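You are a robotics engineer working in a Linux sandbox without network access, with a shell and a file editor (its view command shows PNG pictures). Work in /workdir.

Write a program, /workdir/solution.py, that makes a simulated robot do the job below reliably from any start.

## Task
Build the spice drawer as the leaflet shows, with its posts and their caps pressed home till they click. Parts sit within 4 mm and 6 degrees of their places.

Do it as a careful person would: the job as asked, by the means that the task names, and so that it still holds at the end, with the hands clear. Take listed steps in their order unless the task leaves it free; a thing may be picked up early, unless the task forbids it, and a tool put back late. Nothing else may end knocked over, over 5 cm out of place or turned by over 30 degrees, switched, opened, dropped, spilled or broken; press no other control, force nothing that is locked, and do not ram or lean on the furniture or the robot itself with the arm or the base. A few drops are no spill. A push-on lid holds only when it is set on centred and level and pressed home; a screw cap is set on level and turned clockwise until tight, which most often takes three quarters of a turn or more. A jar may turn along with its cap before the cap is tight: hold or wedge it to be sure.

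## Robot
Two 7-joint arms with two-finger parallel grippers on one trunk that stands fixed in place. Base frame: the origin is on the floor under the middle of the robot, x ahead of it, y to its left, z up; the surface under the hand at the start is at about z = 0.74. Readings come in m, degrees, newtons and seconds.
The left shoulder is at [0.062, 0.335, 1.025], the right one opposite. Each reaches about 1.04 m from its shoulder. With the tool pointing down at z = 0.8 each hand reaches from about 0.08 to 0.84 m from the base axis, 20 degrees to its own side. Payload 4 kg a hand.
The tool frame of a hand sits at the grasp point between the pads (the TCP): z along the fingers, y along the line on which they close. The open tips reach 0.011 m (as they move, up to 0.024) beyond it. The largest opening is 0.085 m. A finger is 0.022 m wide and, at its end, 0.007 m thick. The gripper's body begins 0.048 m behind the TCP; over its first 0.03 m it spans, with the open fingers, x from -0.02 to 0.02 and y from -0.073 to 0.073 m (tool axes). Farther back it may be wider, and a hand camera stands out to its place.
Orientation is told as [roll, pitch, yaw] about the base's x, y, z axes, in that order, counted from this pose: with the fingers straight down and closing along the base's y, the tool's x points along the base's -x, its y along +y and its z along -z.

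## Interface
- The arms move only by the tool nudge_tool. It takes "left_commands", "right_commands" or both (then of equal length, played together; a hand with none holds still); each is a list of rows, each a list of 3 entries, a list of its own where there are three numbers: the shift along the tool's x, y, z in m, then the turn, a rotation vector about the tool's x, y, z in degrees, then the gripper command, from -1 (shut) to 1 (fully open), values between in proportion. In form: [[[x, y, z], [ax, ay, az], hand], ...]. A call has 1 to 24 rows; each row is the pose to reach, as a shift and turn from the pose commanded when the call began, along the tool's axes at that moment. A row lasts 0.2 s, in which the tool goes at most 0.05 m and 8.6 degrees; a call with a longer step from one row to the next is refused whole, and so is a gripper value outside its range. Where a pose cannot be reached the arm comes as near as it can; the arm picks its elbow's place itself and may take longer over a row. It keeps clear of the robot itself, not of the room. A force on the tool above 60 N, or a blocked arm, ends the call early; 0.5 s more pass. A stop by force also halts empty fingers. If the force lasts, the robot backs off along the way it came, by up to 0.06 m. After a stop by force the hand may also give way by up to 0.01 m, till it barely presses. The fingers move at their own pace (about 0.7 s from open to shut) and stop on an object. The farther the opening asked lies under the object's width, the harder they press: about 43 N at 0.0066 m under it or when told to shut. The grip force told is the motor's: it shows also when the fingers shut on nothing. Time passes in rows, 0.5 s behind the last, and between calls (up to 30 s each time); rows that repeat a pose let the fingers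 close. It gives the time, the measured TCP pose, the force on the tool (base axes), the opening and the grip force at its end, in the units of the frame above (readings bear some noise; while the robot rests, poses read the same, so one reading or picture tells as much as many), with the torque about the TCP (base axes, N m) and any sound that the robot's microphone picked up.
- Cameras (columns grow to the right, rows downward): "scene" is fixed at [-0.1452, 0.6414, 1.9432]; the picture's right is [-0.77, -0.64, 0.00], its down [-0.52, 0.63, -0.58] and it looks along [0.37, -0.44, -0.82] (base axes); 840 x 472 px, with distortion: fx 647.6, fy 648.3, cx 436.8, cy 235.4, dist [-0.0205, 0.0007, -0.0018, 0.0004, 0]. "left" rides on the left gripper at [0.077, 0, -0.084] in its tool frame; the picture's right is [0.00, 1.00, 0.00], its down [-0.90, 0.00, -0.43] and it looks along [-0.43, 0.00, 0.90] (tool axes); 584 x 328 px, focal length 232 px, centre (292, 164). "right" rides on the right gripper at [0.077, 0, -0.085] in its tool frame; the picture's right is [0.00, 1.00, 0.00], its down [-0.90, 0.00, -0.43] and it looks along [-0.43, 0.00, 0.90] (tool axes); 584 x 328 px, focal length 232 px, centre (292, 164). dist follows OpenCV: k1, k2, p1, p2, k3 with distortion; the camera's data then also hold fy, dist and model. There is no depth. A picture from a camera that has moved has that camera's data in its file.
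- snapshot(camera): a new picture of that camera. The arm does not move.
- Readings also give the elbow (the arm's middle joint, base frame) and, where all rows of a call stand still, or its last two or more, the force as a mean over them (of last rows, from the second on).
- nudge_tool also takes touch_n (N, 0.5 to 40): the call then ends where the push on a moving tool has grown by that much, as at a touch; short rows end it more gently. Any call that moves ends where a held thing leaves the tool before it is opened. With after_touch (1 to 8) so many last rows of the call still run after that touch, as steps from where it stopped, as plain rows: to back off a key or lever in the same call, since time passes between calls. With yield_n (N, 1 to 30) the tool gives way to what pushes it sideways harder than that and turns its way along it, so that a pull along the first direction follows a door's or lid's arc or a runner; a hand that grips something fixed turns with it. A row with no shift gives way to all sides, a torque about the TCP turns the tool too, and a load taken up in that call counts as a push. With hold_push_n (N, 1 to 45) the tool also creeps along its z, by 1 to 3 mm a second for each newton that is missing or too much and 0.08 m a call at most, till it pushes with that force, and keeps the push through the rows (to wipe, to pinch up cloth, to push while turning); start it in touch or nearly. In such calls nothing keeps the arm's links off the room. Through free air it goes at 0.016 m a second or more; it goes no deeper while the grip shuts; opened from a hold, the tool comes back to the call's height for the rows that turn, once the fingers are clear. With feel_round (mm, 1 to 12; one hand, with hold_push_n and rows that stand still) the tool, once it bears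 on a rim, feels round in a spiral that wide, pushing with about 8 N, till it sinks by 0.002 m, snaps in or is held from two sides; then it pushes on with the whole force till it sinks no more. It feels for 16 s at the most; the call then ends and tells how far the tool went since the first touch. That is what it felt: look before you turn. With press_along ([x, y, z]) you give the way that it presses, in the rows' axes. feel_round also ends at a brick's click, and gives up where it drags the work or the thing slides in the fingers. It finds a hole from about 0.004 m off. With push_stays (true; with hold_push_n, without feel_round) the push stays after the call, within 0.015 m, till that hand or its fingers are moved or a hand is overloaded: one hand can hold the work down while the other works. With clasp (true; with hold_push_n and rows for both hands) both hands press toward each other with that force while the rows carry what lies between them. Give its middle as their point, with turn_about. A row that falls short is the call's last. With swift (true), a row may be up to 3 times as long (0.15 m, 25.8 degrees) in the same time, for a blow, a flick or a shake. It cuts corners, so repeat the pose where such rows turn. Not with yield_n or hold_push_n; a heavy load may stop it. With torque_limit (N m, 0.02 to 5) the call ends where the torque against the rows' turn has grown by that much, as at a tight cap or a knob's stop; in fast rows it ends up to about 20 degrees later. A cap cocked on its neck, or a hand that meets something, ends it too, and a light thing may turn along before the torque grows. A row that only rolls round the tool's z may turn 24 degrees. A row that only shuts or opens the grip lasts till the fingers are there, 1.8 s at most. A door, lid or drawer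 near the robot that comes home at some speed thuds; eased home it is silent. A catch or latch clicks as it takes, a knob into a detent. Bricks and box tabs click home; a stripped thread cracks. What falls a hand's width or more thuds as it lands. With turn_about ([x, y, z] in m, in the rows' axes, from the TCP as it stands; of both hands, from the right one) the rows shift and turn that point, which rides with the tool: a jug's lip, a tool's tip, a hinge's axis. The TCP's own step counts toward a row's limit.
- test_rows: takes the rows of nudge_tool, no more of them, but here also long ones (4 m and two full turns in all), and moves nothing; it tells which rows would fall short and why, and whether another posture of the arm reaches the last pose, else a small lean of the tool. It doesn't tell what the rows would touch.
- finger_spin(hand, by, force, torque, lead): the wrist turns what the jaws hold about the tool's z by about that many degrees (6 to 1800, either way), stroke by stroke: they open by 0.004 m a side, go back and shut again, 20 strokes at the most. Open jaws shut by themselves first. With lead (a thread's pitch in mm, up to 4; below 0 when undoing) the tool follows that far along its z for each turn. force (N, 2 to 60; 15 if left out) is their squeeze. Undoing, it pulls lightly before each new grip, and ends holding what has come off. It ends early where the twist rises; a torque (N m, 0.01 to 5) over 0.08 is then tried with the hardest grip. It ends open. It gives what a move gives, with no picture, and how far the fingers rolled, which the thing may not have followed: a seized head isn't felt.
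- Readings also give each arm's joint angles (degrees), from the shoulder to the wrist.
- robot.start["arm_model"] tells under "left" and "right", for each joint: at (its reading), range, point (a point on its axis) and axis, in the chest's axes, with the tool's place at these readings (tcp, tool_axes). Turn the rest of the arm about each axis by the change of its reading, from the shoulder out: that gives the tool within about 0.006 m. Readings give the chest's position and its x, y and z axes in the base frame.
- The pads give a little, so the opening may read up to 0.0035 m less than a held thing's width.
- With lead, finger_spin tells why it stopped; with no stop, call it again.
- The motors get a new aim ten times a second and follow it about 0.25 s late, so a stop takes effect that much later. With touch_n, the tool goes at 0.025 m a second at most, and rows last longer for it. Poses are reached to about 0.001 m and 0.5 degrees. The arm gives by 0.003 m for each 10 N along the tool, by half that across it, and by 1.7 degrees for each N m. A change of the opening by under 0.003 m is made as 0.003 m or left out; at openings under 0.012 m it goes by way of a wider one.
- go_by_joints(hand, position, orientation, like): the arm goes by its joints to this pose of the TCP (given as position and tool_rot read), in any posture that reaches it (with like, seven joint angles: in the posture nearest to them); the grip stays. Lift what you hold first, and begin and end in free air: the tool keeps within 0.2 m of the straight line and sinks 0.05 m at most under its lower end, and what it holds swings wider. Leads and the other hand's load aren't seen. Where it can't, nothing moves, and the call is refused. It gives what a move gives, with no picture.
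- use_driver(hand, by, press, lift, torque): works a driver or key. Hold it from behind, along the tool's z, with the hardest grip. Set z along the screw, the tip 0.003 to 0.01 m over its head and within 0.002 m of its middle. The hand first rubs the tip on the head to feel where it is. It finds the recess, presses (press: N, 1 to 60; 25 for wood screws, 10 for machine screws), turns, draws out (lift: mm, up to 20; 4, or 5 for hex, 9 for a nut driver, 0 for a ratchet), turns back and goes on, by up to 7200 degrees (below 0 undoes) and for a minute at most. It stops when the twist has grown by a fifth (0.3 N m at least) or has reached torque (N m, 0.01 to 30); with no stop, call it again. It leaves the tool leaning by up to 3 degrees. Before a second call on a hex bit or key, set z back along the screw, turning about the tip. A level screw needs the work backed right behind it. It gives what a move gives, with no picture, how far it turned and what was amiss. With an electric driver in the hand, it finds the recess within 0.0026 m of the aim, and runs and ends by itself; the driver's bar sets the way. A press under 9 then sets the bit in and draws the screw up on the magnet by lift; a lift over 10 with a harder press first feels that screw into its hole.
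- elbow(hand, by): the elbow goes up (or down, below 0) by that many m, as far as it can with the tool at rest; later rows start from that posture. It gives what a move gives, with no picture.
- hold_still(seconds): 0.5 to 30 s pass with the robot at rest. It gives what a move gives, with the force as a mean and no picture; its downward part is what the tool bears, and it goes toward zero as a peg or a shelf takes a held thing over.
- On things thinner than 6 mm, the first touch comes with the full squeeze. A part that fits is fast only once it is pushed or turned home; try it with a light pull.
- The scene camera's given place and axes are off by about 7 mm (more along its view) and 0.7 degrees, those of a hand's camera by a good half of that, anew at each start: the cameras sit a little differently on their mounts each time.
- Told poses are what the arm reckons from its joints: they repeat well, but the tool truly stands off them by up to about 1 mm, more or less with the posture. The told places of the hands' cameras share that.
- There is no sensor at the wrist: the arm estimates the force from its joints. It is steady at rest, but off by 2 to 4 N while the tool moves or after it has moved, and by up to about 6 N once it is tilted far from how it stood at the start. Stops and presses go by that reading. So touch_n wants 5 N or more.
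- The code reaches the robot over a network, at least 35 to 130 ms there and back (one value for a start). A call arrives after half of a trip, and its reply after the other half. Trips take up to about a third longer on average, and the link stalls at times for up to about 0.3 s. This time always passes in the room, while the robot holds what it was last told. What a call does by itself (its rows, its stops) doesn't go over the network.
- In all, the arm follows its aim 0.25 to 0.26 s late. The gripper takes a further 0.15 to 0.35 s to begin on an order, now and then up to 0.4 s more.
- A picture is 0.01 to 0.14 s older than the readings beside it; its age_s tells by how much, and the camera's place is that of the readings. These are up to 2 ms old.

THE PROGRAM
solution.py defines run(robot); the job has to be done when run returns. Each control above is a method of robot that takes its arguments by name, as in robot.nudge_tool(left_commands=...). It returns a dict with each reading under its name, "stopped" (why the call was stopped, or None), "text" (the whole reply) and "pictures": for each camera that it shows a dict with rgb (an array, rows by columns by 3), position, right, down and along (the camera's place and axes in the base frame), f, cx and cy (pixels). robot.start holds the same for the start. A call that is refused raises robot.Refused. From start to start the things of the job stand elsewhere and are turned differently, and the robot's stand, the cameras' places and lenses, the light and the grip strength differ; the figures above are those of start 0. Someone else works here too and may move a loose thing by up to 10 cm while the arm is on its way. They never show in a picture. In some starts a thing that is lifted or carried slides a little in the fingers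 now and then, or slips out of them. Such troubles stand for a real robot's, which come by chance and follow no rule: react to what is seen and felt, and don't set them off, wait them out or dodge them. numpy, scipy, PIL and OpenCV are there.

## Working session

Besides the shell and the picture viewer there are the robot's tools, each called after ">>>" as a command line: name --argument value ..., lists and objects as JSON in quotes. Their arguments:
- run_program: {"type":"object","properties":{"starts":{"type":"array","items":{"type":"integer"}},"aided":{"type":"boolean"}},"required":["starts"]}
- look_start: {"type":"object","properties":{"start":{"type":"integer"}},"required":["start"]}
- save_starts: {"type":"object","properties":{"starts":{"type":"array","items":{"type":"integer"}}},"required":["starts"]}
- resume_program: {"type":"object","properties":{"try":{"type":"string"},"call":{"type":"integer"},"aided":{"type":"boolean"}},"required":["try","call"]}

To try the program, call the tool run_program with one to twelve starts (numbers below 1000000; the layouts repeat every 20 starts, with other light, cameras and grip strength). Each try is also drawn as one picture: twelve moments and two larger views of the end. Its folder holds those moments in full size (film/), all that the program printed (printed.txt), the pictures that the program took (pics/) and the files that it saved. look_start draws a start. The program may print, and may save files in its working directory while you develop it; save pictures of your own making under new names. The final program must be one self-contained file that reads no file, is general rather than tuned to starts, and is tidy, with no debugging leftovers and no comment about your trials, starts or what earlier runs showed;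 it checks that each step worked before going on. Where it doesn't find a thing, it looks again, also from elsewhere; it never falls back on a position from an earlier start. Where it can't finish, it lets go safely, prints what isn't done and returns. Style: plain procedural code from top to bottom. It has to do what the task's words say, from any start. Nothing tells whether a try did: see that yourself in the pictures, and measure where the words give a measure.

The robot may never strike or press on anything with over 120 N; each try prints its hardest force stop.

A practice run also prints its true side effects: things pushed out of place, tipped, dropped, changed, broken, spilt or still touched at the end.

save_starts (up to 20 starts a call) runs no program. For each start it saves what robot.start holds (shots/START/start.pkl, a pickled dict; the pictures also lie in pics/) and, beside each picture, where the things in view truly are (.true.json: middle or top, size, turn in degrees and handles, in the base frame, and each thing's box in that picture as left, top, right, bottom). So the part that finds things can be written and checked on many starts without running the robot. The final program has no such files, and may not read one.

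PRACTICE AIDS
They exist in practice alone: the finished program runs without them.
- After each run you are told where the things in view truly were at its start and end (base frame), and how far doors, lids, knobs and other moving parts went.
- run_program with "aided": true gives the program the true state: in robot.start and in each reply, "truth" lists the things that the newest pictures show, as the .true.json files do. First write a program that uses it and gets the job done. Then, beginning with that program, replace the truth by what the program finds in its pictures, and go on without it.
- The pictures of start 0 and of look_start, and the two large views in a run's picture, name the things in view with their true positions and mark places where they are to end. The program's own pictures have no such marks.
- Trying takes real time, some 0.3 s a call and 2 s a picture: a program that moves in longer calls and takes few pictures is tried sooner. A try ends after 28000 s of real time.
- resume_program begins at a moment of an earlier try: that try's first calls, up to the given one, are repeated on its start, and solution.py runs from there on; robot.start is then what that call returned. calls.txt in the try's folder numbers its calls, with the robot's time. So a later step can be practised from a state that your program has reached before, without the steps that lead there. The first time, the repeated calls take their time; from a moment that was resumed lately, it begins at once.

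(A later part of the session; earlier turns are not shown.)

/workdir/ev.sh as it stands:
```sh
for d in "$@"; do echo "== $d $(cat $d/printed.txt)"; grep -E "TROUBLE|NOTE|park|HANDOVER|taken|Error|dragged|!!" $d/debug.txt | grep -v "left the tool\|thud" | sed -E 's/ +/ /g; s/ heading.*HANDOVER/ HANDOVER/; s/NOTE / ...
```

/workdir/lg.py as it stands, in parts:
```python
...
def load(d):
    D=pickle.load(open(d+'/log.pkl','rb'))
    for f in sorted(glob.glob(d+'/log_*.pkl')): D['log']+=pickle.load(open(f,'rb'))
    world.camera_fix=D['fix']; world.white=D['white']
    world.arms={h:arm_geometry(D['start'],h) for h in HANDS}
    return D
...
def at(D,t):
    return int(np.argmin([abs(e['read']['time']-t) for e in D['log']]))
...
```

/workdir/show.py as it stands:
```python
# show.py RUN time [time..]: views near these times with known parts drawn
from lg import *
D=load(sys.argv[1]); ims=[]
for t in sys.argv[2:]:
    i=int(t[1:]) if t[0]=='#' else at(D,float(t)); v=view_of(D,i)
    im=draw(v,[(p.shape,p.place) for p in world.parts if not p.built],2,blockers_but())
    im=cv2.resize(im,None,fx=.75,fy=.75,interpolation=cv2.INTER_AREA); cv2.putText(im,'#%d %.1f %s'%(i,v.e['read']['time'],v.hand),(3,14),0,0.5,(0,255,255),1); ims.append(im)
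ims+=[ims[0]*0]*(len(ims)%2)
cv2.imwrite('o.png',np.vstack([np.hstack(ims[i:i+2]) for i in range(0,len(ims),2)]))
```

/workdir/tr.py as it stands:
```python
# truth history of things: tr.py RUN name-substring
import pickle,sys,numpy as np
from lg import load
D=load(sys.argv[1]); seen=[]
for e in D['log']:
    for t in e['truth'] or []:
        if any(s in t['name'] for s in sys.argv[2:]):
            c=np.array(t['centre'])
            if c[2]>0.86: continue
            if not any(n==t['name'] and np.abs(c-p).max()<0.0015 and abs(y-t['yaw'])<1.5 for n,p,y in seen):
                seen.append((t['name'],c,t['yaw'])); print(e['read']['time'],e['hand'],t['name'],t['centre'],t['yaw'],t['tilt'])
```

```bash
cd /workdir; W=120 sh ev.sh runs/028_start115 | head -20; grep -n -B8 -A3 -m1 -E "over|above|blocked" runs/028_start115/replies.txt | cut -c1-260; grep -n -B14 -m1 "!!.*force" runs/028_start115/debug.txt | cut -c1-200
```

```text
== runs/028_start115 FAILED RuntimeError('the drawer is not where it was') 5
 275.0 INJECT post [ 0.58 -0.01 0.96]
 279.9 TROUBLE Trouble( the post has slipped out [ 0.58 -0.01 0.92]
 316.2 found post [ 0.57 -0.06 0.77] [ 0. 1. -0.] -0.957
 316.2 BUILD post right 5.276 [ 0.58 -0.02] to [0.67 0.19] HANDOVER
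 386.8 taken 24.1 [-2.1 1.1 -0.9] [ 3.1 -1.3 0.4]
 475.8 TROUBLE Trouble( the post has slipped out [ 0.51 -0.29 0.86]
 504.7 found post [ 0.51 -0.29 0.8 ] [-0.01 -0. 1. ] 90.267
 705.1 TROUBLE Trouble( the front has slipped out [0.48 0.13 0.78]
 743.2 TROUBLE Trouble( the drawer is not where it was [0.58 0.05 0.76]
 780.4 TROUBLE Trouble( the drawer is not where it was [0.58 0.05 0.76]
 819.1 TROUBLE Trouble( the drawer is not where it was [0.58 0.05 0.76]
 858.0 TROUBLE Trouble( the drawer is not where it was [0.58 0.05 0.76]
 896.8 TROUBLE Trouble( the drawer is not where it was [0.58 0.05 0.76]
 935.7 TROUBLE Trouble( the drawer is not where it was [0.58 0.05 0.76]
 974.6 TROUBLE Trouble( the drawer is not where it was [0.58 0.05 0.76]
 if reason: raise RuntimeError(reason)
RuntimeError: the drawer is not where it was
185- 673.7   confirm front 0.714 203 [-0.05 -0.84 -0.  ]
186- 675.3   confirm front 0.685 346 [-0.03  0.15 -0.  ]
187- 680.0   confirm front 0.708 439 [-0.12  0.16  0.  ]
188- 685.2   gripped 6.1 [ 0.33 -0.39 -0.46] [-0.17 -0.1  -0.09] [-0.9  0.7 -0.1]
189- 693.6   watch 1.722 [ 0.56 -0.19  0.97]
190- 700.8   drawer left 0.729 465 [ 0.07 -1.7   0.  ] [-0.   -0.   -0.22]
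191- 700.8   drawer right 0.61 682 [-0.43  1.47 -0.01] [-0.   -0.03  0.12]
192- 700.8   hold 0.693 254 [-1.01  0.44  2.5 ] [-0.3   4.08 -0.09]
193- 700.8   hold 0.696 319 [ 0.28 -0.41 -0.24] [-0.22  0.04 -0.02]
194- 702.3   drawer left 0.699 448 [-0.2  -0.05  0.  ] [-0.   -0.    0.01]
195- 702.3   drawer right 0.639 638 [-0.4   1.5  -0.09] [ 0.01 -0.02  0.17]
196- 702.3   hold 0.694 255 [-0.57  0.3   0.36] [-0.16  0.05  0.02]
197- 702.3   hold 0.706 333 [ 0.3  -0.14 -0.27] [0.07 0.02 0.04]
198- 703.5   line
199:   !! 388 705.1 stopped in row 4 (left hand): the force on the tool passed its limit at 180 N (the readings are from after the stop); the commanded pose is now the measured one ['heard: pop, pop, 
```

```bash
cd /workdir && awk '$1>=376 && $1<=390' runs/028_start115/replies.txt | cut -c1-400; python3 tr.py runs/028_start115 bottom post front | cut -c1-150 | tail -22; python3 show.py runs/028_start115 700.8 702.3 "#$(python3 -c "
from lg import *
D=load('runs/028_start115'); print(at(D,702.3)+1)")" 712; ls runs/028_start115/film
```

```text
376 689.3 go_by left [0.5622, 0.1917, 0.942] [-1.3, 0.5, -2.4] [-0.04, -0.15, -0.07] 0.0061 44.8 [-13  30 -39  96  22  46  -3] 
377 691.5 go_by left [0.5306, 0.1067, 0.9419] [-0.8, 0.4, -1.8] [0.02, -0.08, -0.04] 0.0061 44.5 [ -4  31 -37  93  13  48  25] 
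378 693.6 go_by left [0.4994, 0.0232, 0.9415] [-1.5, 0.8, -3.1] [0.02, -0.13, -0.07] 0.0061 44.8 [  7  35 -33  85   7  55  52] 
379 696.6 go_by right [0.4065, -0.3952, 1.0448] [0.4, 2.3, 0.6] [-0.15, 0.15, 0.07] 0.0403 0.1 [-57  25 -66  90  18  86  72] 
380 698.8 go_by right [0.4826, -0.2905, 1.0101] [-0.3, 1.7, -0.6] [-0.09, 0.25, 0.02] 0.0403 0.2 [-27  29 -36  82   1  81  48] 
381 700.8 go_by right [0.5583, -0.1848, 0.9748] [1.6, -1.1, -0.3] [0.29, 0.25, 0.23] 0.0403 0.0 [-17  36 -31  79  -8  67  22] 
384 702.3 nudge left [0.5, 0.0196, 0.9347] [-1.4, -0.4, -2.3] [0.23, -0.12, -0.1] 0.0061 44.6 [ 11  36 -30  83  10  57  48] 
387 703.5 nudge left [0.4988, 0.02, 0.9284] [-1.1, -0.3, -2.0] [0.16, 0.03, -0.01] 0.0061 45.0 [ 11  36 -30  84  10  56  48] 
388 705.1 nudge left [0.5015, 0.0842, 0.8036] [3.0, 7.0, -9.1] [-0.04, 0.58, 0.19] 0.038 22.8 [ 23  55 -17  68  18  77  31] stopped in row 4 (left hand): the force on the tool passed its limit at 180 N (the readings are from after the stop); the commanded pose is now the measured one heard: pop, pop, pop, pop, thud, thud, thud, thud
389 707.1 go_by right [0.4826, -0.2909, 1.0104] [2.1, 2.1, -0.2] [-0.07, 0.47, 0.16] 0.0403 0.0 [-27  29 -35  82   0  81  48]  heard: thud, thud, thud, thud
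390 709.2 go_by right [0.406, -0.3948, 1.045] [1.5, 1.0, -0.3] [0.02, 0.43, 0.06] 0.0403 0.2 [-58  25 -66  91  17  86  72] 
10.2 right drawer bottom [0.585, 0.05, 0.751] -90.0 0
10.2 right drawer front [0.565, 0.268, 0.777] 0.0 0
10.2 right corner post [0.505, -0.17, 0.796] -90.0 0
10.2 right corner post [0.505, -0.23, 0.796] -90.0 0
10.2 right corner post [0.505, -0.29, 0.796] -90.0 0
218.5 right corner post [0.672, -0.086, 0.82] -90.0 0
230.4 right corner post [0.671, -0.086, 0.799] -90.0 0
299.9 right corner post [0.575, -0.065, 0.771] 128.0 90
427.5 left corner post [0.671, 0.187, 0.819] 180.0 0
439.0 left corner post [0.671, 0.186, 0.799] 180.0 0
579.6 right corner post [0.671, 0.186, 0.799] -180.0 0
630.8 right corner post [0.499, 0.187, 0.82] -90.0 0
645.1 right corner post [0.499, 0.186, 0.799] -90.0 0
729.6 left drawer bottom [0.733, 0.023, 0.75] 124.0 1
729.6 left drawer front [-1.929, 2.419, 0.017] -51.0 90
729.6 left corner post [-1.884, 1.991, 0.013] 173.0 90
729.6 left corner post [0.162, 1.475, 0.013] 1.0 90
729.6 left corner post [-2.855, 6.159, 0.013] -164.0 90
00_0s.png
01_39s.png
02_63s.png
03_102s.png
04_144s.png
05_219s.png
06_305s.png
07_397s.png
08_558s.png
09_767s.png
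10_852s.png
11_986s.png
```

View /workdir/o.png

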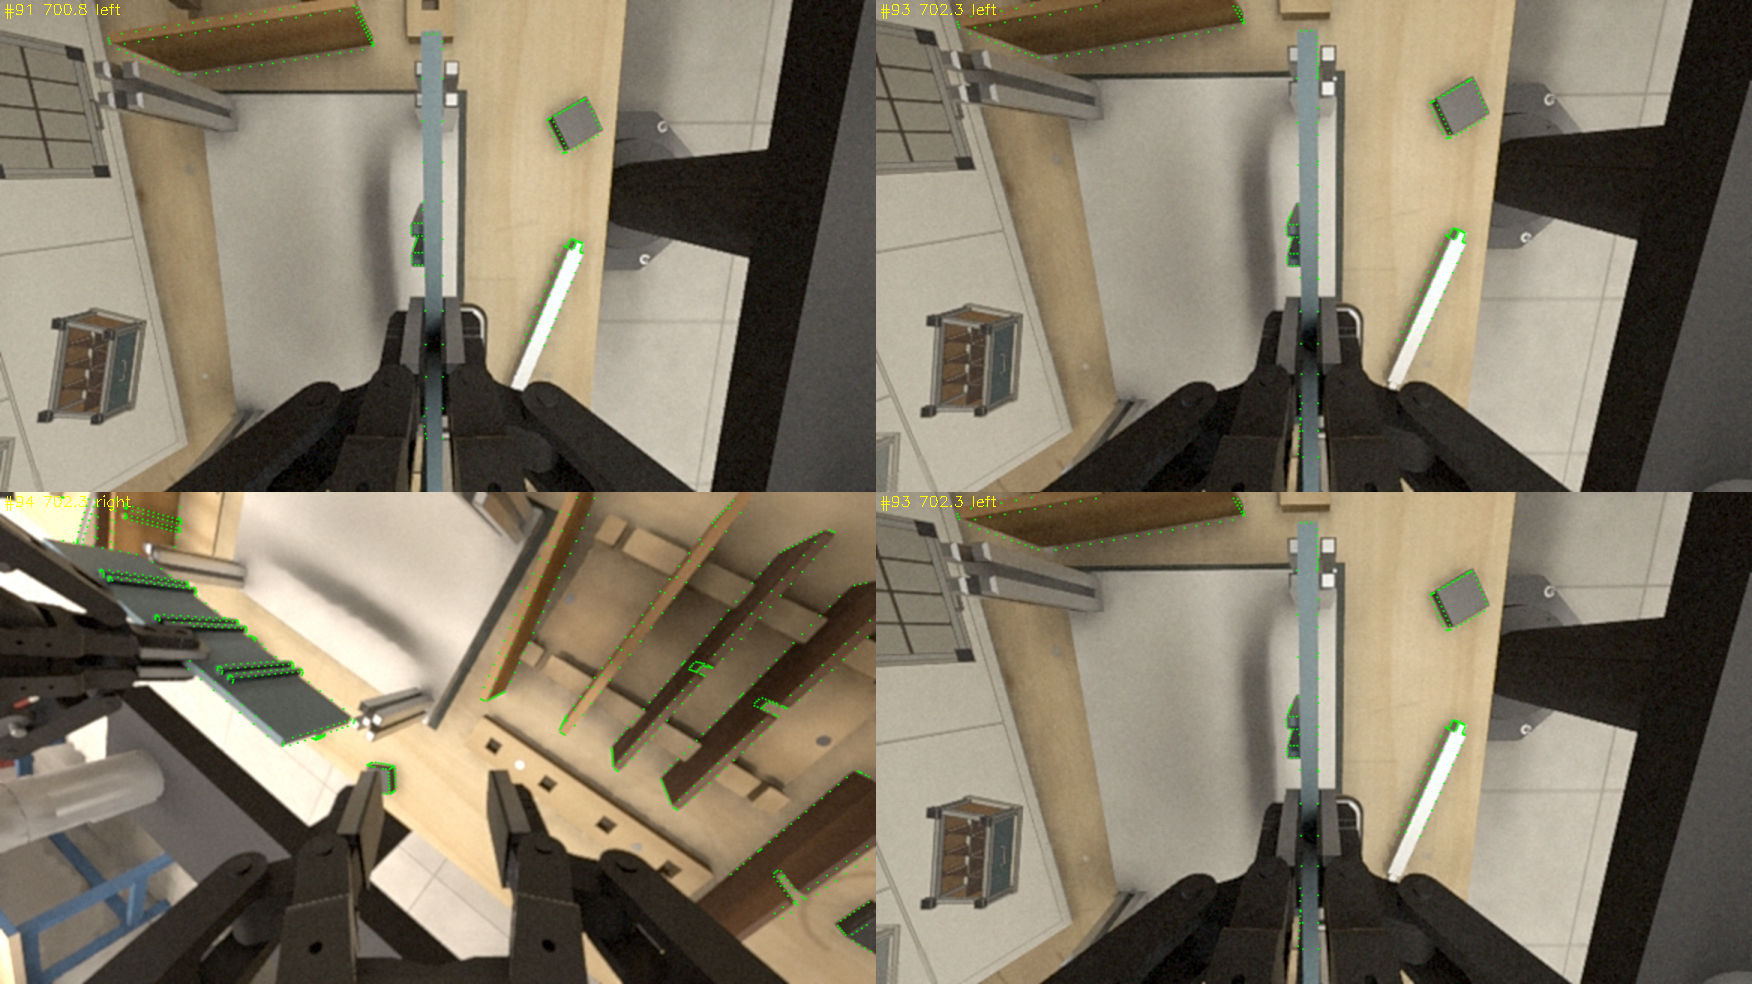

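```bash
cd /workdir; ls; wc -l src/*.py; cat build.py; cat dbg.py; cat inj.py
```

```text
a.txt
b.txt
build.py
cal0.py
cal_0_left.pkl
cal_0_right.pkl
ck.py
ck_356.pkl
core.py
dbg.py
dr.py
drop.py
ed.py
ev.sh
ex1.py
ex2.py
ex3.py
ex4.py
f0.txt
f1.txt
fa.pkl
fb.pkl
fc.py
fcases.pkl
fnd.py
fq.txt
g0.txt
g1.txt
h0.txt
h1.txt
inj.py
kin0.py
lg.py
lib0.py
lint.py
mkck.py
mkres.py
mont.py
o.png
o1.png
o_189.png
o_80-6.png
off.py
pics
runs
shots
show.py
solution.py
src
src_v1
src_v2
src_v3
start0
summ.py
t1.py
t10.py
t11.py
t2.py
t20.py
t21.py
t22.py
t23.py
t24.py
t25.py
t26.py
t26a.py
t26b.py
t27.py
t3.py
t30.py
t31.py
t32.py
t33.py
t34.py
t35.py
t36.py
t37.py
t38.py
t3b.py
t4.py
t40.py
t41.py
t42.py
t43.py
t44.py
t45.py
t46.py
t47.py
t5.py
t6.py
t7.py
t8.py
t9.py
tools.py
tr.py
v
vis0.py
   230 src/a_models.py
   218 src/b_arm.py
   206 src/c_vision.py
   281 src/d_finding.py
   169 src/d_stray.py
   509 src/e_planning.py
   359 src/f_handling.py
   219 src/g_main.py
  2191 total
import sys,glob
s=''.join(open(f).read() for f in sorted(glob.glob('src/[a-y]_*.py')))
open('core.py','w').write(s)
for t in sys.argv[1:]: s+='\n\n'+open(t).read()
open('solution.py','w').write(s)
import pickle, traceback, sys, base64, zlib
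LOG=[];PICS=[];TRUTH=[]
def note(tag,part):
    LOG.append(dict(tag=tag,kind=part.kind,place=part.place.copy(),time=world.reading['time'],n=len(PICS),truth=TRUTH[-1] if TRUTH else None))
def take_view(h):
    r=world.robot.snapshot(camera=h); pic=r['pictures'][h]
    if r.get('truth'): TRUTH.append(r['truth'])
    PICS.append(dict(hand=h,tag='',pic={**pic,'rgb':cv2.imencode('.png',np.uint8(pic['rgb']))[1]},read={k:v for k,v in world.reading.items() if k!='pictures'},truth=r.get('truth'),
       parts=[(p.kind,p.place.copy(),p.built) for p in world.parts],held=world.held and (world.held.part.kind,world.held.hand,world.held.grasp.tool.copy())))
    return make_view(h,pic)
class Proxy:
    def __init__(s,robot,n=0): s.r=robot; s.start=robot.start; s.Refused=robot.Refused; s.n=n; s.f=open('replies.txt','w')
    def __getattr__(s,name):
        def call(**k):
            try: r=getattr(s.r,name)(**k)
            except s.Refused as e:
                print(s.n,name,'REFUSED',str(e)[:200],k.get('hand'),np.round(k.get('position',0),3),np.round(k.get('like',0)),file=s.f); raise
            s.n+=1
            if name!='snapshot':
                h=k.get('hand') or ('left' if 'left_commands' in k else 'right')
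                heard=[l for l in r['text'].split('\n') if 'heard' in l]
                print(s.n,r['time'],name[:5],h,r[h+'_position'],r[h+'_force'],r[h+'_moment'],r[h+'_gripper_width'],r[h+'_finger_force'],np.int32(r[h+'_joint angles']),r['stopped'] or '',*heard,file=s.f)
                if r['stopped'] and 'touch_n' not in k or any('snap' not in l for l in heard) or 'left the tool' in (r['stopped'] or ''): print('   !!',s.n,r['time'],r['stopped'],heard)
            return r
        return call
def checkpoint():
    d={k:v for k,v in vars(world).items() if k not in('robot','reading')}
    d['last_view']={h:SimpleNamespace(**{**vars(v),'rgb':np.zeros(v.rgb.shape,np.uint8),'edges':None}) for h,v in world.last_view.items()}
    open('ck_%04d.pkl'%world.robot.n,'wb').write(zlib.compress(pickle.dumps(d))); print('CK',world.robot.n,world.reading['time'])
RESUME=None
def run(robot):
    np.set_printoptions(suppress=True,precision=2,linewidth=200)
    out=sys.stdout; sys.stdout=open('debug.txt','w'); msg='DONE'
    try:
        if RESUME:
            vars(world).update(pickle.loads(zlib.decompress(base64.b64decode(RESUME[1]))))
            world.robot=Proxy(robot,RESUME[0]); world.reading=robot.start
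            for p in world.parts: p.shape=SHAPES[p.kind]; p.vague=getattr(p,"vague",is_astray(p) and not p.built)
            world.searched=getattr(world,"searched",False); world.finds=getattr(world,"finds",[])
            if 'left_position' not in world.reading or True: take_reply(world.robot.hold_still(seconds=0.5))
            resumed()
        else:
            start_up(Proxy(robot)); job()
    except Exception as e:
        traceback.print_exc(file=sys.stdout); msg='FAILED '+repr(e)
    sys.stdout.close(); sys.stdout=out; world.robot.f.close()
    print(msg,sum(p.built for p in world.parts))
    for i in range(0,len(PICS),90): pickle.dump(PICS[i:i+90],open('log_%02d.pkl'%(i//90),'wb'))
    pickle.dump(dict(log=[],notes=LOG,fix=world.camera_fix,white=world.white,start={k:v for k,v in robot.start.items() if k!='pictures'}),open('log.pkl','wb'))
def job():
    reason = assemble()
    wind_up()
    if reason: raise RuntimeError(reason)
def resumed(): job()
# practice harness: lets go of carried parts at random moments
class Proxy(Proxy):
    def go_by_joints(s,**k):
        call=super().__getattr__; h=k['hand']
        if 'rng' not in vars(s):
            s.rng=np.random.default_rng(int(abs(s.start['left_position'][0]*1e4+s.start['right_position'][1]*1e6))+SEED)
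            s.when=set(s.rng.choice(20,NDROP,replace=False,p=np.array(WEIGHTS)/sum(WEIGHTS))+1); s.plan=None
        n=len(built())
        if holds(h) and n in s.when and not world.troubles and s.rng.uniform()<0.55:
            s.when.discard(n)
            goal=np.eye(4); goal[:3,:3]=Rotation.from_euler('xyz',k['orientation'],degrees=True).as_matrix()@TOOL_AT_ZERO; goal[:3,3]=k['position']
            line=line_to(world.aim[h],goal,0.02); line=line[:max(1,int(s.rng.uniform()*len(line)+0.5))][:22]
            rows=[[st[:3,3].tolist(),turn_of(st).tolist(),-1] for st in (inverse(world.aim[h])@g for g in line)]
            r=call('nudge_tool')(**{h+'_commands':rows})
            if not r['stopped']:
                call('nudge_tool')(**{h+'_commands':[[[0,0,0],[0,0,0],min(1,2*(opening_of(h)+0.012)/WIDE_OPEN-1)]]})
                r=call('nudge_tool')(**{h+'_commands':[[[0,0,0],[0,0,0],-1]]})
                debug('NOTE INJECT',world.held.part.kind,r[h+'_position'])
            return {**r,'stopped':'injected'}
        return call('go_by_joints')(**k)
SEED=1; NDROP=4; WEIGHTS=[1]*16+[0.6]*4
```

```bash
cd /workdir; cat src/g_main.py
```

```text
# ---------------------------------------------------------------- the job


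def start_up(robot):
    vars(world).update(robot=robot, reading=robot.start, parts=[], lost=[], fixed=[], missed=[], finds=[], held=None,
                       busy="left", clicked=False, searched=False, troubles=0, ceiling=SAFE_Z, site=None)
    world.aim = {hand: measured(hand) for hand in HANDS}
    world.asked = {hand: WIDE_OPEN for hand in HANDS}
    world.arms = {hand: arm_geometry(robot.start, hand) for hand in HANDS}
    world.camera_fix = {hand: np.eye(4) for hand in HANDS}
    world.white = {hand: np.float32([175, 158, 140]) for hand in HANDS}


def take_stock():
    """Find the bottom, all parts, and what else is on the table."""
    views = []
    for hand in HANDS[::-1]:
        use_hand(hand)
        place, seen = survey(hand)
        views += seen
    if place[0, 1] < 0:
        place = place @ pose(turn=(0, 0, 180))
    world.parts = [changed(new_part("bottom", place), built=True)]
    region = place[:2, 3] + [[-0.32, -0.72], [0.4, 0.72]]
    for kind in COUNTS:
        find_upright(kind, views, region)
    map_table(views, region)
    world.site = choose_site()
    debug("site", (world.site - world.parts[0].place)[:3, 3], yaw_of(world.site))


def open_places():
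    """The kinds and places that are still to be filled, in the leaflet's order, the far ones first."""
    return [(kind, place) for kind, places in STEPS
            for place in sorted(places, key=lambda place: -(world.site @ place)[0, 3])
            if not any(gap_between(part.slot, place)[0] < 0.02 for part in built(kind))]


def fitted_place(kind, place):
    """The dividers follow the ribs, wherever the front and the back have come to sit."""
    if "divider" not in kind:
        return place
    into = inverse(world.parts[0].place)
    front, back = ((into @ built(wall)[0].place)[0, 3] for wall in ("front", "back"))
    turn = -np.degrees((back - front) / (2 * HOLE_Y * MM)) * (kind == "short divider")
    return shifted(place, ((front + back) / 2, 0, 0)) @ pose(turn=(0, 0, turn))


def find_lost(views, point):
    """Bring the lost parts that the views show back among the known ones."""
    lines = lines_in_space(views) if world.lost else []
    for part in sorted(world.lost, key=lambda part: -part.shape.high[0]):
        if (place := find_anywhere(part, lines, views, point)) is None:
            continue
        world.lost = [other for other in world.lost if other is not part]
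        sunk = TABLE_Z - transform(place, part.shape.corners)[:, 2].min()
        part = new_part(part.kind, raised(place, np.clip(sunk, 0, 2 * MM)))
        part.vague = is_astray(part) and np.linalg.norm((middle_of(part) - point)[:2]) > 0.06
        world.parts.append(part)
        world.finds.append(middle_of(part))
        debug("NOTE found", part.kind, middle_of(part), part.place[2, :3], yaw_of(part.place))
        for (kind, seat), turn in product(open_places(), turns_alike(part.kind)):
            if kind == part.kind and kind not in CLICKING and misfit(part, world.parts[0].place @ seat @ turn) < 4 * MM:
                count_as_built(part, seat @ turn)


def look_again(point):
    """Look closely round a point, and bring what is known of the drawer and the parts up to date."""
    hand = OTHER[world.held.hand] if world.held else "left" if point[1] > 0 else "right"
    use_hand(hand)
    set_fingers(hand, WIDE_OPEN)
    views, bottom = look_round(hand, point), world.parts[0]
    if len(views) < 3:
        return
    if np.linalg.norm((bottom.place[:3, 3] - point)[:2]) < 0.25:
        try:
            refit_drawer(views, bottom.place)
        except Trouble:
            refit_drawer(views, bottom.place, drawer_guess(views))
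    find_lost(views, point)
    doubted = [part for part in world.parts[1:] if np.linalg.norm((middle_of(part) - point)[:2]) < 0.16
               and not (part.built and part.kind in CLICKING or world.held and world.held.part is part)]
    gone = [part for part in doubted if not (sits_well(part, views, 4 * MM) if part.built else is_there(part, views))]
    for part in gone:
        lose(part)
    if gone:
        find_lost(views, point)
    standing = all_but(world.held.part) if world.held else world.parts
    world.ceiling = max(SAFE_Z, *(transform(part.place, part.shape.corners)[:, 2].max() + 0.014 for part in standing))


def search():
    """Look for the lost parts all over the table, first near where they were last."""
    last = middle_of(world.lost[0])
    spots = [np.array([x, y, TABLE_Z]) for x in (0.36, 0.52, 0.68) for y in np.arange(-0.54, 0.55, 0.18)]
    for spot in sorted([last, *spots], key=lambda spot: np.linalg.norm(spot - last)):
        if world.lost:
            look_again(spot)
    world.searched = True


def track_down(kind):
    """Search for what is lost, and see from nearer what has only been seen from aside."""
    if world.lost and not (world.searched and loose(kind)):
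        search()
    for part in loose():
        if part.vague:
            lose(part)
            look_again(middle_of(part))


def make_room(kind):
    """Park the other kinds of parts that are in the drawer's way, and draw it to its site."""
    for part in loose():
        if part.kind != kind and not part.checked:
            if is_in_the_way(part):
                park(part)
            part.checked = True
    distance, angle = gap_between(world.site, world.parts[0].place)
    if built("post") and (distance > 0.012 or angle > 4):
        pull_drawer()
        look_again(world.site[:3, 3])


def build_in(kind):
    """Set one part of this kind into the drawer; one that has fallen goes first."""
    places = [fitted_place(kind, place) for other, place in open_places() if other == kind]
    parts = [world.held.part] if world.held else list(filter(is_astray, loose(kind))) or loose(kind)
    for place in places:
        target = world.parts[0].place @ place
        if plan := cheapest(plan_delivery(part, target) for part in parts):
            break
    else:
        if parts and (world.troubles or is_astray(parts[0])):
            park(parts[0])
        raise Trouble(f"no {kind} can be brought to its place", world.parts[0].place[:3, 3])
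    debug("BUILD", kind, plan.hand, plan.cost, plan.part.place[:2, 3], "to", target[:2, 3], "heading", heading_of(plan.source),
          "tilt", tilt_of(plan.source), plan.grasp.tool[:3, 3] * 1e3, plan.opening, "HANDOVER" if plan.taker else "")
    if world.held:
        world.held = plan
    else:
        pick(plan)
    use_hand(plan.hand)
    if plan.taker:
        hand_over(plan)
    insert(world.held, place)


def stand_back():
    """Bring both hands up and away; only a part that is properly held stays in the fingers."""
    for hand in sorted(HANDS, key=lambda hand: hand == world.busy):
        if not holds(hand) and world.asked[hand] == SHUT:
            set_fingers(hand, min(opening_of(hand) + 0.01, WIDE_OPEN))
        rise(hand, aloft(world.aim[hand], world.held.grasp)[2, 3] if holds(hand) else world.ceiling + 0.04)
        go_to_rest(hand)


def next_step():
    """Do the next thing that is due."""
    if world.site is None:
        take_stock()
    if world.held and (world.troubles > 2 or world.held.part.kind != open_places()[0][0]):
        park(world.held.part)
    if not world.held:
        track_down(open_places()[0][0])
        make_room(open_places()[0][0])
    kind = open_places()[0][0]
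    checkpoint()
    build_in(kind)
    if kind in ("front", "back") or not open_places():
        look_again(world.parts[0].place[:3, 3])


def assemble():
    """Go step by step; after a trouble stand back, look again and go on. Tells why it gave up."""
    reason = point = None
    for _ in range(80):
        try:
            if reason:
                stand_back()
                if world.parts:
                    look_again(point)
            if world.parts and not open_places():
                return None
            next_step()
            reason, world.troubles = None, 0
        except (Trouble, ValueError, world.robot.Refused) as trouble:
            reason, point = (*trouble.args, measured(world.busy)[:3, 3])[:2]
            debug("TROUBLE", repr(trouble)[:8], reason, point)
            world.troubles += 1
            if world.troubles > 7:
                break
    return reason or "parts keep coming out of their places"


def wind_up():
    """Set down what is still held, on a free spot or else straight below, and bring the hands clear."""
    if world.held:
        with suppress(Trouble, world.robot.Refused):
            park(world.held.part)
    if plan := world.held:
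        with suppress(Trouble, world.robot.Refused):
            move(plan.hand, raised(world.aim[plan.hand], TABLE_Z - world.aim[plan.hand][2, 3]), 0.004, touch=5)
            let_go(plan, passing_opening(plan))
    with suppress(Trouble, world.robot.Refused):
        stand_back()


def run(robot):
    start_up(robot)
    reason = assemble()
    wind_up()
    if reason:
        missing = [f"{len(places) - len(built(kind))} x {kind}" for kind, places in STEPS if len(built(kind)) < len(places)]
        print(f"Not done, because {reason}. Still to be set in: {', '.join(missing) or 'nothing'}.")
    else:
        print("The spice drawer is built.")
```

```bash
cd /workdir; cat src/a_models.py src/b_arm.py
```

```text
"""Build the spice drawer of the leaflet.

Both hand cameras are calibrated on the drawer's bottom, the parts are found by fitting
their edges to the pictures, and each part is looked at again before it is gripped, in the
fingers, and in its place. Poses are 4x4 matrices in the base frame, in metres.
"""
from contextlib import suppress
from functools import cache
from itertools import product
from types import SimpleNamespace

import cv2
import numpy as np
from scipy.spatial.transform import Rotation

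MM = 0.001
HANDS = ("left", "right")
OTHER = {"left": "right", "right": "left"}
SIDE = {"left": 1, "right": -1}

world = SimpleNamespace(last_view={})  # all that is known about the robot and the table; filled by run


# ---------------------------------------------------------------- poses


def pose(position=(0, 0, 0), turn=(0, 0, 0)):
    """A pose from a position and a rotation vector in degrees."""
    result = np.eye(4)
    result[:3, :3] = Rotation.from_rotvec(np.array(turn, float), degrees=True).as_matrix()
    result[:3, 3] = position
    return result


def flat_pose(x, y, z, yaw=0.0):
    return pose((x, y, z), (0, 0, yaw))


def tool_pose(position, heading, tilt):
    """The camera sits on the side of heading; the fingers lean that way by tilt."""
    result = pose(position, (0, 0, heading)) @ pose(turn=(0, -tilt, 0))
    return result @ np.diag([1.0, -1.0, -1.0, 1.0])


def shifted(start, shift):
    result = start.copy()
    result[:3, 3] += shift
    return result


def raised(start, height):
    return shifted(start, (0, 0, height))


def backed_off(tool):
    return tool @ pose((0, 0, -0.11))


def unit(vectors):
    return vectors / np.linalg.norm(vectors, axis=-1, keepdims=True)


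def inverse(of):
    return np.linalg.inv(of)


def middle_of(part):
    return transform(part.place, (part.shape.low + part.shape.high) / 2)


def transform(by, points):
    return points @ by[:3, :3].T + by[:3, 3]


def turn_of(matrix):
    return Rotation.from_matrix(matrix[:3, :3]).as_rotvec(degrees=True)


def yaw_of(matrix):
    return np.degrees(np.arctan2(matrix[1, 0], matrix[0, 0]))


def heading_of(tool):
    return np.degrees(np.arctan2(tool[0, 1], -tool[1, 1]))


def tilt_of(tool):
    return np.degrees(np.arctan2(tool[2, 0], -tool[2, 2]))


def gap_between(first, second):
    """Distance and angle between two poses."""
    step = inverse(first) @ second
    return np.linalg.norm(step[:3, 3]), np.linalg.norm(turn_of(step))


QUARTER_TURNS = [pose(turn=turn) for turn in Rotation.create_group("O").as_rotvec(degrees=True)]
FACES = [pose(turn=turn) for turn in (  # each brings another face of a part to the top
    (0, 0, 0), (90, 0, 0), (-90, 0, 0), (0, 90, 0), (0, -90, 0), (180, 0, 0))]


# ---------------------------------------------------------------- shapes
# A shape is a set of boxes (low corner, high corner) and points along its edges. A part's
# frame has x along its length and z up, with the origin in the middle of its seat.


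def box(x, y, z):
    """A box from three spans in mm; a single number is a half width."""
    spans = [(-span, span) if np.isscalar(span) else sorted(span) for span in (x, y, z)]
    return np.array(spans, float).T * MM


def box_distance(points, boxes):
    """Signed distance of each point to each box."""
    beyond = np.maximum(boxes[:, 0] - points[:, None], points[:, None] - boxes[:, 1])
    return np.linalg.norm(np.maximum(beyond, 0), axis=2) + np.minimum(beyond.max(axis=2), 0)


def box_corners(boxes):
    upper = np.array(list(product((False, True), repeat=3)))
    return np.where(upper, boxes[:, 1, None], boxes[:, 0, None]).reshape(-1, 3)


def box_edges(boxes, count):
    """Points on all edges of the boxes, and the edges' directions."""
    points, directions = [], []
    for corners, axis, first, second in product(boxes, range(3), (0, 1), (0, 1)):
        shares = count(corners[1, axis] - corners[0, axis])
        line = np.empty((len(shares), 3))
        line[:, axis] = corners[0, axis] + shares * (corners[1, axis] - corners[0, axis])
        line[:, axis - 1] = corners[first, axis - 1]
        line[:, axis - 2] = corners[second, axis - 2]
        points.append(line)
        directions.append(np.tile(np.eye(3)[axis], (len(line), 1)))
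    return np.vstack(points), np.vstack(directions)


def shares_for_seeing(length):
    count = int(np.ceil(1.2 * np.sqrt(length / MM))) * (length > 2 * MM)
    return (np.arange(count) + 1) / (count + 1)


def shares_for_touching(length):
    return np.linspace(0, 1, int(length / (5 * MM)) + 2)


def make_shape(boxes, hull=None, holes=()):
    """The boxes give edges and hide things; the hull is what can be hit, its first box the body."""
    solid = np.array(boxes)
    points, directions = box_edges(solid, shares_for_seeing)
    across = np.roll(directions, 1, axis=1), np.roll(directions, 2, axis=1)
    filled = sum(box_distance(points + 0.2 * MM * (a * across[0] + b * across[1]), solid).min(1) < 0
                 for a, b in product((-1, 1), repeat=2))
    points, directions = points[filled == 1], directions[filled == 1]
    if holes:
        rims, rim_directions = box_edges(holes, shares_for_seeing)
        top = rims[:, 2] > -0.1 * MM
        points = np.vstack([points, rims[top]])
        directions = np.vstack([directions, rim_directions[top]])
    hull = solid if hull is None else np.array(hull)
    return SimpleNamespace(boxes=solid, points=points, directions=directions, hull=hull,
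                           outline=box_edges(hull, shares_for_touching)[0], corners=box_corners(hull),
                           low=hull[:, 0].min(0), high=hull[:, 1].max(0))


HOLE_X, HOLE_Y, PITCH = 136, 86, 65
CORNERS = list(product((-1, 1), repeat=2))
RIBS = [box((x + 3 * side, x + 7.5 * side), (3, 8), (0, 58))
        for x in (-PITCH, 0, PITCH) for side in (-1, 1)]
RIB_HULLS = [box((x - 10, x + 10), (3, 8), (0, 62)) for x in (-PITCH, 0, PITCH)]
LONG_WALL = box(130, 3, (0, 66))
HANDLE = box(38, (-23, -3), (32, 42))

SHAPES = {
    "bottom": make_shape(
        [box(152, 102, (-16, 0))],
        holes=[box((a * HOLE_X - 6.35, a * HOLE_X + 6.35), (b * HOLE_Y - 6.35, b * HOLE_Y + 6.35),
                   (-14, 0)) for a, b in CORNERS]),
    "post": make_shape(
        [box((3.6 * a, 12 * a), (3.6 * b, 12 * b), (0, 90.5)) for a, b in CORNERS]
        + [box((4.9 * a, 10.7 * a), (4.9 * b, 10.7 * b), (90.5, 92)) for a, b in CORNERS]
        + [box(6, 6, (-11, 0)), box(2.8, 2.8, (0, 92))],
        hull=[box(12, 12, (0, 92)), box(6, 6, (-12, 0))]),
    "front": make_shape([LONG_WALL, *RIBS], hull=[LONG_WALL, *RIB_HULLS, HANDLE]),
    "back": make_shape([LONG_WALL, *RIBS], hull=[LONG_WALL, *RIB_HULLS]),
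    "side": make_shape([box(80, 3, (0, 66))]),
    "short divider": make_shape(
        [box((3, 82), 2.5, (0, 58)), box((-82, -3), 2.5, (0, 58)), box(3, 2.5, (0, 29))],
        hull=[box(82, 2.5, (0, 58))]),
    "long divider": make_shape(
        [box(131.5, 2.5, (29, 58))]
        + [box((a * start, a * end), 2.5, (0, 29))
           for a in (-1, 1) for start, end in ((3, PITCH - 3), (PITCH + 3, 131.5))],
        hull=[box(131.5, 2.5, (0, 58))]),
    "long rail": make_shape(
        [box(122, 7, (0, 14)), box((122, 130), 3, (0, 14)), box((-130, -122), 3, (0, 14))]),
    "short rail": make_shape(
        [box(72, 7, (0, 14)), box((72, 80), 3, (0, 14)), box((-80, -72), 3, (0, 14))]),
    "cap": make_shape([box(15.35, 15.35, (0, 14))], holes=[box(12.35, 12.35, (-1, 0))]),
}

FINGER_HALF_WIDTH = 11 * MM
CAMERA_IN_TOOL = np.array([77, 0, -85]) * MM
CAMERA_VIEW = np.array([-0.43, 0, 0.903])


def finger_reach(opening):
    """How far the finger tips reach beyond the TCP."""
    return np.sqrt((57 * MM) ** 2 - (opening / 2 - 5.5 * MM) ** 2) - 32.7 * MM


@cache
def hand_boxes(opening):
    """The hand in its tool frame; the first two boxes are the pads."""
    half, tip = opening / 2 / MM, finger_reach(opening) / MM
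    fingers = [(11, half, half + 7, tip, tip - 38),
               (12, half + 2, half + 13, tip - 6, tip - 38),
               (18, half, half + 31, tip - 39, tip - 58),
               (20, 0.3 * half + 2, 0.7 * half + 46, tip - 56, tip - 75),
               (20, 0, 0.3 * half + 63, tip - 72, -100)]
    return np.array(
        [box(width, (side * inner, side * outer), (low, high))
         for width, inner, outer, low, high in fingers for side in (-1, 1)]
        + [box(20, 42, (-100, -48)), box(39, 42, (-200, -98)), box((-61, -30), 18, (-119, -79)),
           box((58, 108), 22, (-116, -80)), box((30, 100), 46, (-170, -105)),
           box(55, 55, (-330, -200))])


def debug(*what):
    print("%6.1f" % world.reading["time"], *(each if isinstance(each, (str, bool)) else np.round(each, 3) for each in what))


# ---------------------------------------------------------------- the arms

TOOL_AT_ZERO = np.diag([-1.0, 1.0, -1.0])
JOINT_SIGNS = {"left": np.array([-1, 1, 1, 1, 1, 1, 1]), "right": np.array([1, 1, -1, 1, -1, 1, -1])}
JOINT_LOW = np.array([-150, 5, -150, 10, -150, 15, -162])
JOINT_HIGH = np.array([150, 115, 150, 141, 150, 112, 162])
SWIVELS = np.arange(-20, 81, 10)
WIDE_OPEN = 85 * MM
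SHUT = 0.0


class Trouble(Exception):
    """A step did not go as planned. It tells why, and may name a point to look at."""


def take_reply(reply):
    world.reading = reply
    world.clicked = world.clicked or any(
        "heard" in line and ("snap" in line or "click" in line) for line in reply["text"].split("\n"))
    return reply


def measured(hand):
    result = np.eye(4)
    turn = Rotation.from_euler("xyz", world.reading[hand + "_tool_rot"], degrees=True)
    result[:3, :3] = turn.as_matrix() @ TOOL_AT_ZERO
    result[:3, 3] = world.reading[hand + "_position"]
    return result


def opening_of(hand):
    return world.reading[hand + "_gripper_width"]


def force_on(hand):
    return np.array(world.reading[hand + "_force"])


def arm_geometry(start, hand):
    """Shoulder, and the lengths of upper arm, forearm and hand."""
    model = start["arm_model"][hand]
    points = np.array([*model["point"], model["tcp"]])
    shoulder = np.array(start["chest position"]) + [points[0, 0], points[0, 1], points[1, 2]]
    return shoulder, np.linalg.norm(points[[3, 5, 7]] - points[[1, 3, 5]], axis=1)


def postures(hand, tool):
    """Joint angles for a tool pose at several places of the elbow, and how strained each is."""
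    shoulder, (upper, fore, palm) = world.arms[hand]
    axis = tool[:3, 3] - palm * tool[:3, 2] - shoulder
    span = np.linalg.norm(axis)
    if not 0.26 < span < upper + fore - 0.006:
        return np.zeros((1, 7)), np.array([np.inf])
    axis /= span
    along = (upper ** 2 - fore ** 2 + span ** 2) / (2 * span)
    up = np.array([0, 0, 1]) - axis * axis[2]
    up /= np.linalg.norm(up)
    swivel = np.radians(SWIVELS)[:, None]
    elbow = along * axis + np.sqrt(upper ** 2 - along ** 2) * (
        np.cos(swivel) * up + np.sin(swivel) * np.cross(up, axis) * SIDE[hand])
    links = elbow / upper, (span * axis - elbow) / fore
    hinge = np.cross(*links)
    hinge /= np.linalg.norm(hinge, axis=1, keepdims=True)
    frames = [np.stack([np.cross(hinge, link), hinge, link], axis=2) for link in links]
    wrist = frames[1].transpose(0, 2, 1) @ tool[:3, :3] @ np.diag([-1, -1, 1])
    bend = np.degrees(np.arccos((links[0] * links[1]).sum(1)))
    joints = np.column_stack([ball_angles(frames[0]), bend, ball_angles(wrist)])
    excess = np.maximum(JOINT_LOW - joints, joints - JOINT_HIGH)
    strain = ((SWIVELS - 25) / 60) ** 2 + ((np.maximum(excess + 20, 0) / 20) ** 2).sum(1)
    return joints * JOINT_SIGNS[hand], np.where(excess.max(1) > 0, np.inf, strain)


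def ball_angles(frames):
    """The z-y-z angles of rotation matrices."""
    return np.degrees(np.column_stack([np.arctan2(frames[:, 1, 2], frames[:, 0, 2]),
                                       np.arccos(np.clip(frames[:, 2, 2], -1, 1)),
                                       np.arctan2(frames[:, 2, 1], -frames[:, 2, 0])]))


def tools_at(hand, joints):
    """The tool's poses for rows of joint angles."""
    shoulder, lengths = world.arms[hand]
    tools, frames = np.tile(pose(shoulder), (len(joints), 1, 1)), Rotation.identity()
    for axes, angles, length in zip(("ZYZ", "Y", "ZYZ"), np.hsplit(joints * JOINT_SIGNS[hand], [3, 4]), lengths):
        frames = frames * Rotation.from_euler(axes, angles, degrees=True)
        tools[:, :3, 3] += frames.apply([0, 0, length])
    tools[:, :3, :3] = frames.as_matrix() @ np.diag([-1, -1, 1])
    return tools


def best_posture(hand, tool):
    joints, strains = postures(hand, tool)
    return joints[strains.argmin()], strains.min()


def strain_at(hand, tool):
    return best_posture(hand, tool)[1]


def holds(hand):
    return world.held is not None and world.held.hand == hand


def grips(plan):
    return plan.grasp.width - 3.5 * MM < opening_of(plan.hand) < plan.grasp.width + 2 * MM


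def check_hold():
    """Follow the part that is held, and notice when it has slipped out."""
    if plan := world.held:
        plan.part.place = measured(plan.hand) @ inverse(plan.grasp.tool)
        if not grips(plan):
            world.held = None
            lose(plan.part)
            raise Trouble(f"the {plan.part.kind} has slipped out", middle_of(plan.part))


def follow(hand, path, touch=None, **options):
    """Run the tool through these poses. Tells whether it went all the way."""
    grip = float(np.clip(2 * world.asked[hand] / WIDE_OPEN - 1, -1, 1))
    options.update({"touch_n": touch} if touch else {})
    for first in range(0, len(path), 24):
        start, poses = world.aim[hand], path[first:first + 24]
        steps = [inverse(start) @ goal for goal in poses]
        rows = [[step[:3, 3].tolist(), turn_of(step).tolist(), grip] for step in steps]
        reply = take_reply(world.robot.nudge_tool(**{hand + "_commands": rows}, **options))
        stopped = reply["stopped"] or "out of reach" in reply["text"]
        world.aim[hand] = measured(hand) if stopped else poses[-1]
        if "on the row's line" in (reply["stopped"] or ""):
            line = poses[-1][:3, 3] - start[:3, 3]
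            share = (measured(hand)[:3, 3] - start[:3, 3]) @ line / max(line @ line, 1e-12)
            on_line = shifted(poses[-1], (share - 1) * line)
            if gap_between(on_line, measured(hand))[0] < 2 * MM:  # else the hand has given way
                world.aim[hand] = on_line
        check_hold()
        if stopped:
            return False
    return True


def line_to(start, goal, step):
    distance, angle = gap_between(start, goal)
    count = max(1, int(np.ceil(max(distance / step, angle / 7.5))))
    turn = turn_of(inverse(start) @ goal)
    return [shifted(start @ pose(turn=turn * share), (goal[:3, 3] - start[:3, 3]) * share)
            for share in np.arange(1, count + 1) / count]


def move(hand, goal, step=0.035, touch=None):
    return follow(hand, line_to(world.aim[hand], goal, step), touch)


def set_fingers(hand, opening):
    world.asked[hand] = opening
    follow(hand, [world.aim[hand]])


def go_by_joints(hand, goal, joints):
    turn = Rotation.from_matrix(goal[:3, :3] @ TOOL_AT_ZERO).as_euler("xyz", degrees=True)
    try:
        reply = take_reply(world.robot.go_by_joints(
            hand=hand, position=goal[:3, 3].tolist(), orientation=turn.tolist(), like=joints.tolist()))
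    except world.robot.Refused:
        return
    world.aim[hand] = measured(hand) if reply["stopped"] else goal
    check_hold()
    if reply["stopped"]:
        raise Trouble(reply["stopped"])


def glide(hand, goal, joints, splits=3):
    """Go by the joints; where the hand or its load would sag or swing out, by way of a better midpoint."""
    way = np.linspace(world.reading[hand + "_joint angles"], joints, 9)
    tools = tools_at(hand, way)
    corners = corners_with(world.held.grasp) if holds(hand) else box_corners(hand_boxes(opening_of(hand)))
    lows = np.array([transform(tool, corners)[:, 2].min() for tool in tools])
    swing = ((tools[0] + tools[-1]) / 2 - tools[4])[:3, 3] * [1, 1, 0]
    if splits and (lows.min() < min(lows[0], lows[-1], world.ceiling) - 4 * MM or np.linalg.norm(swing) > 0.03):
        for share in (1, 0.5, 0):
            middle = raised(shifted(tools[4], share * swing), max((lows[0] + lows[-1]) / 2 + 0.01 - lows[4], 0))
            choices, strains = postures(hand, middle)
            changes = np.abs(choices - way[4]).max(1) + strains
            if changes.min() < 45:
                glide(hand, middle, choices[changes.argmin()], splits - 1)
                return glide(hand, goal, joints, splits - 1)
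    go_by_joints(hand, goal, joints)


def route(hand, start, goal):
    """Even steps from start to goal, turning the way round that suits the arm best."""
    turn = (heading_of(goal) - heading_of(start)) % 360
    routes = []
    for swing in (turn, turn - 360):
        lean = turn_of(inverse(start) @ pose(turn=(0, 0, -swing)) @ goal)
        shift = goal[:3, 3] - start[:3, 3]
        count = int(max(np.linalg.norm(shift) / 0.2, abs(swing) / 40, np.linalg.norm(lean) / 40)) + 1
        steps = [pose(turn=(0, 0, swing * share)) @ start @ pose(turn=lean * share)
                 for share in np.arange(1, count + 1) / count]
        for index, step in enumerate(steps, 1):
            step[:3, 3] = start[:3, 3] + shift * index / count
        joints, strains = zip(*(best_posture(hand, step) for step in [start, *steps]))
        jump = np.abs(np.diff(joints, axis=0)).max()
        routes.append((min(max(strains[1:]), 20) + abs(swing) / 360 + max(jump - 120, 0) / 20, steps))
    return min(routes, key=lambda entry: entry[0])[1]


def travel(hand, goal):
    """Go through free air, in a good posture all the way, with a load above all else."""
    for step in route(hand, world.aim[hand], goal):
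        if holds(hand):
            step = max(step, aloft(step, world.held.grasp), key=lambda tool: tool[2, 3])
        joints, strain = best_posture(hand, step)
        if np.isfinite(strain):
            glide(hand, step, joints)
    if gap_between(world.aim[hand], step)[0] > MM and not move(hand, step):
        raise Trouble("a place is out of reach")
```

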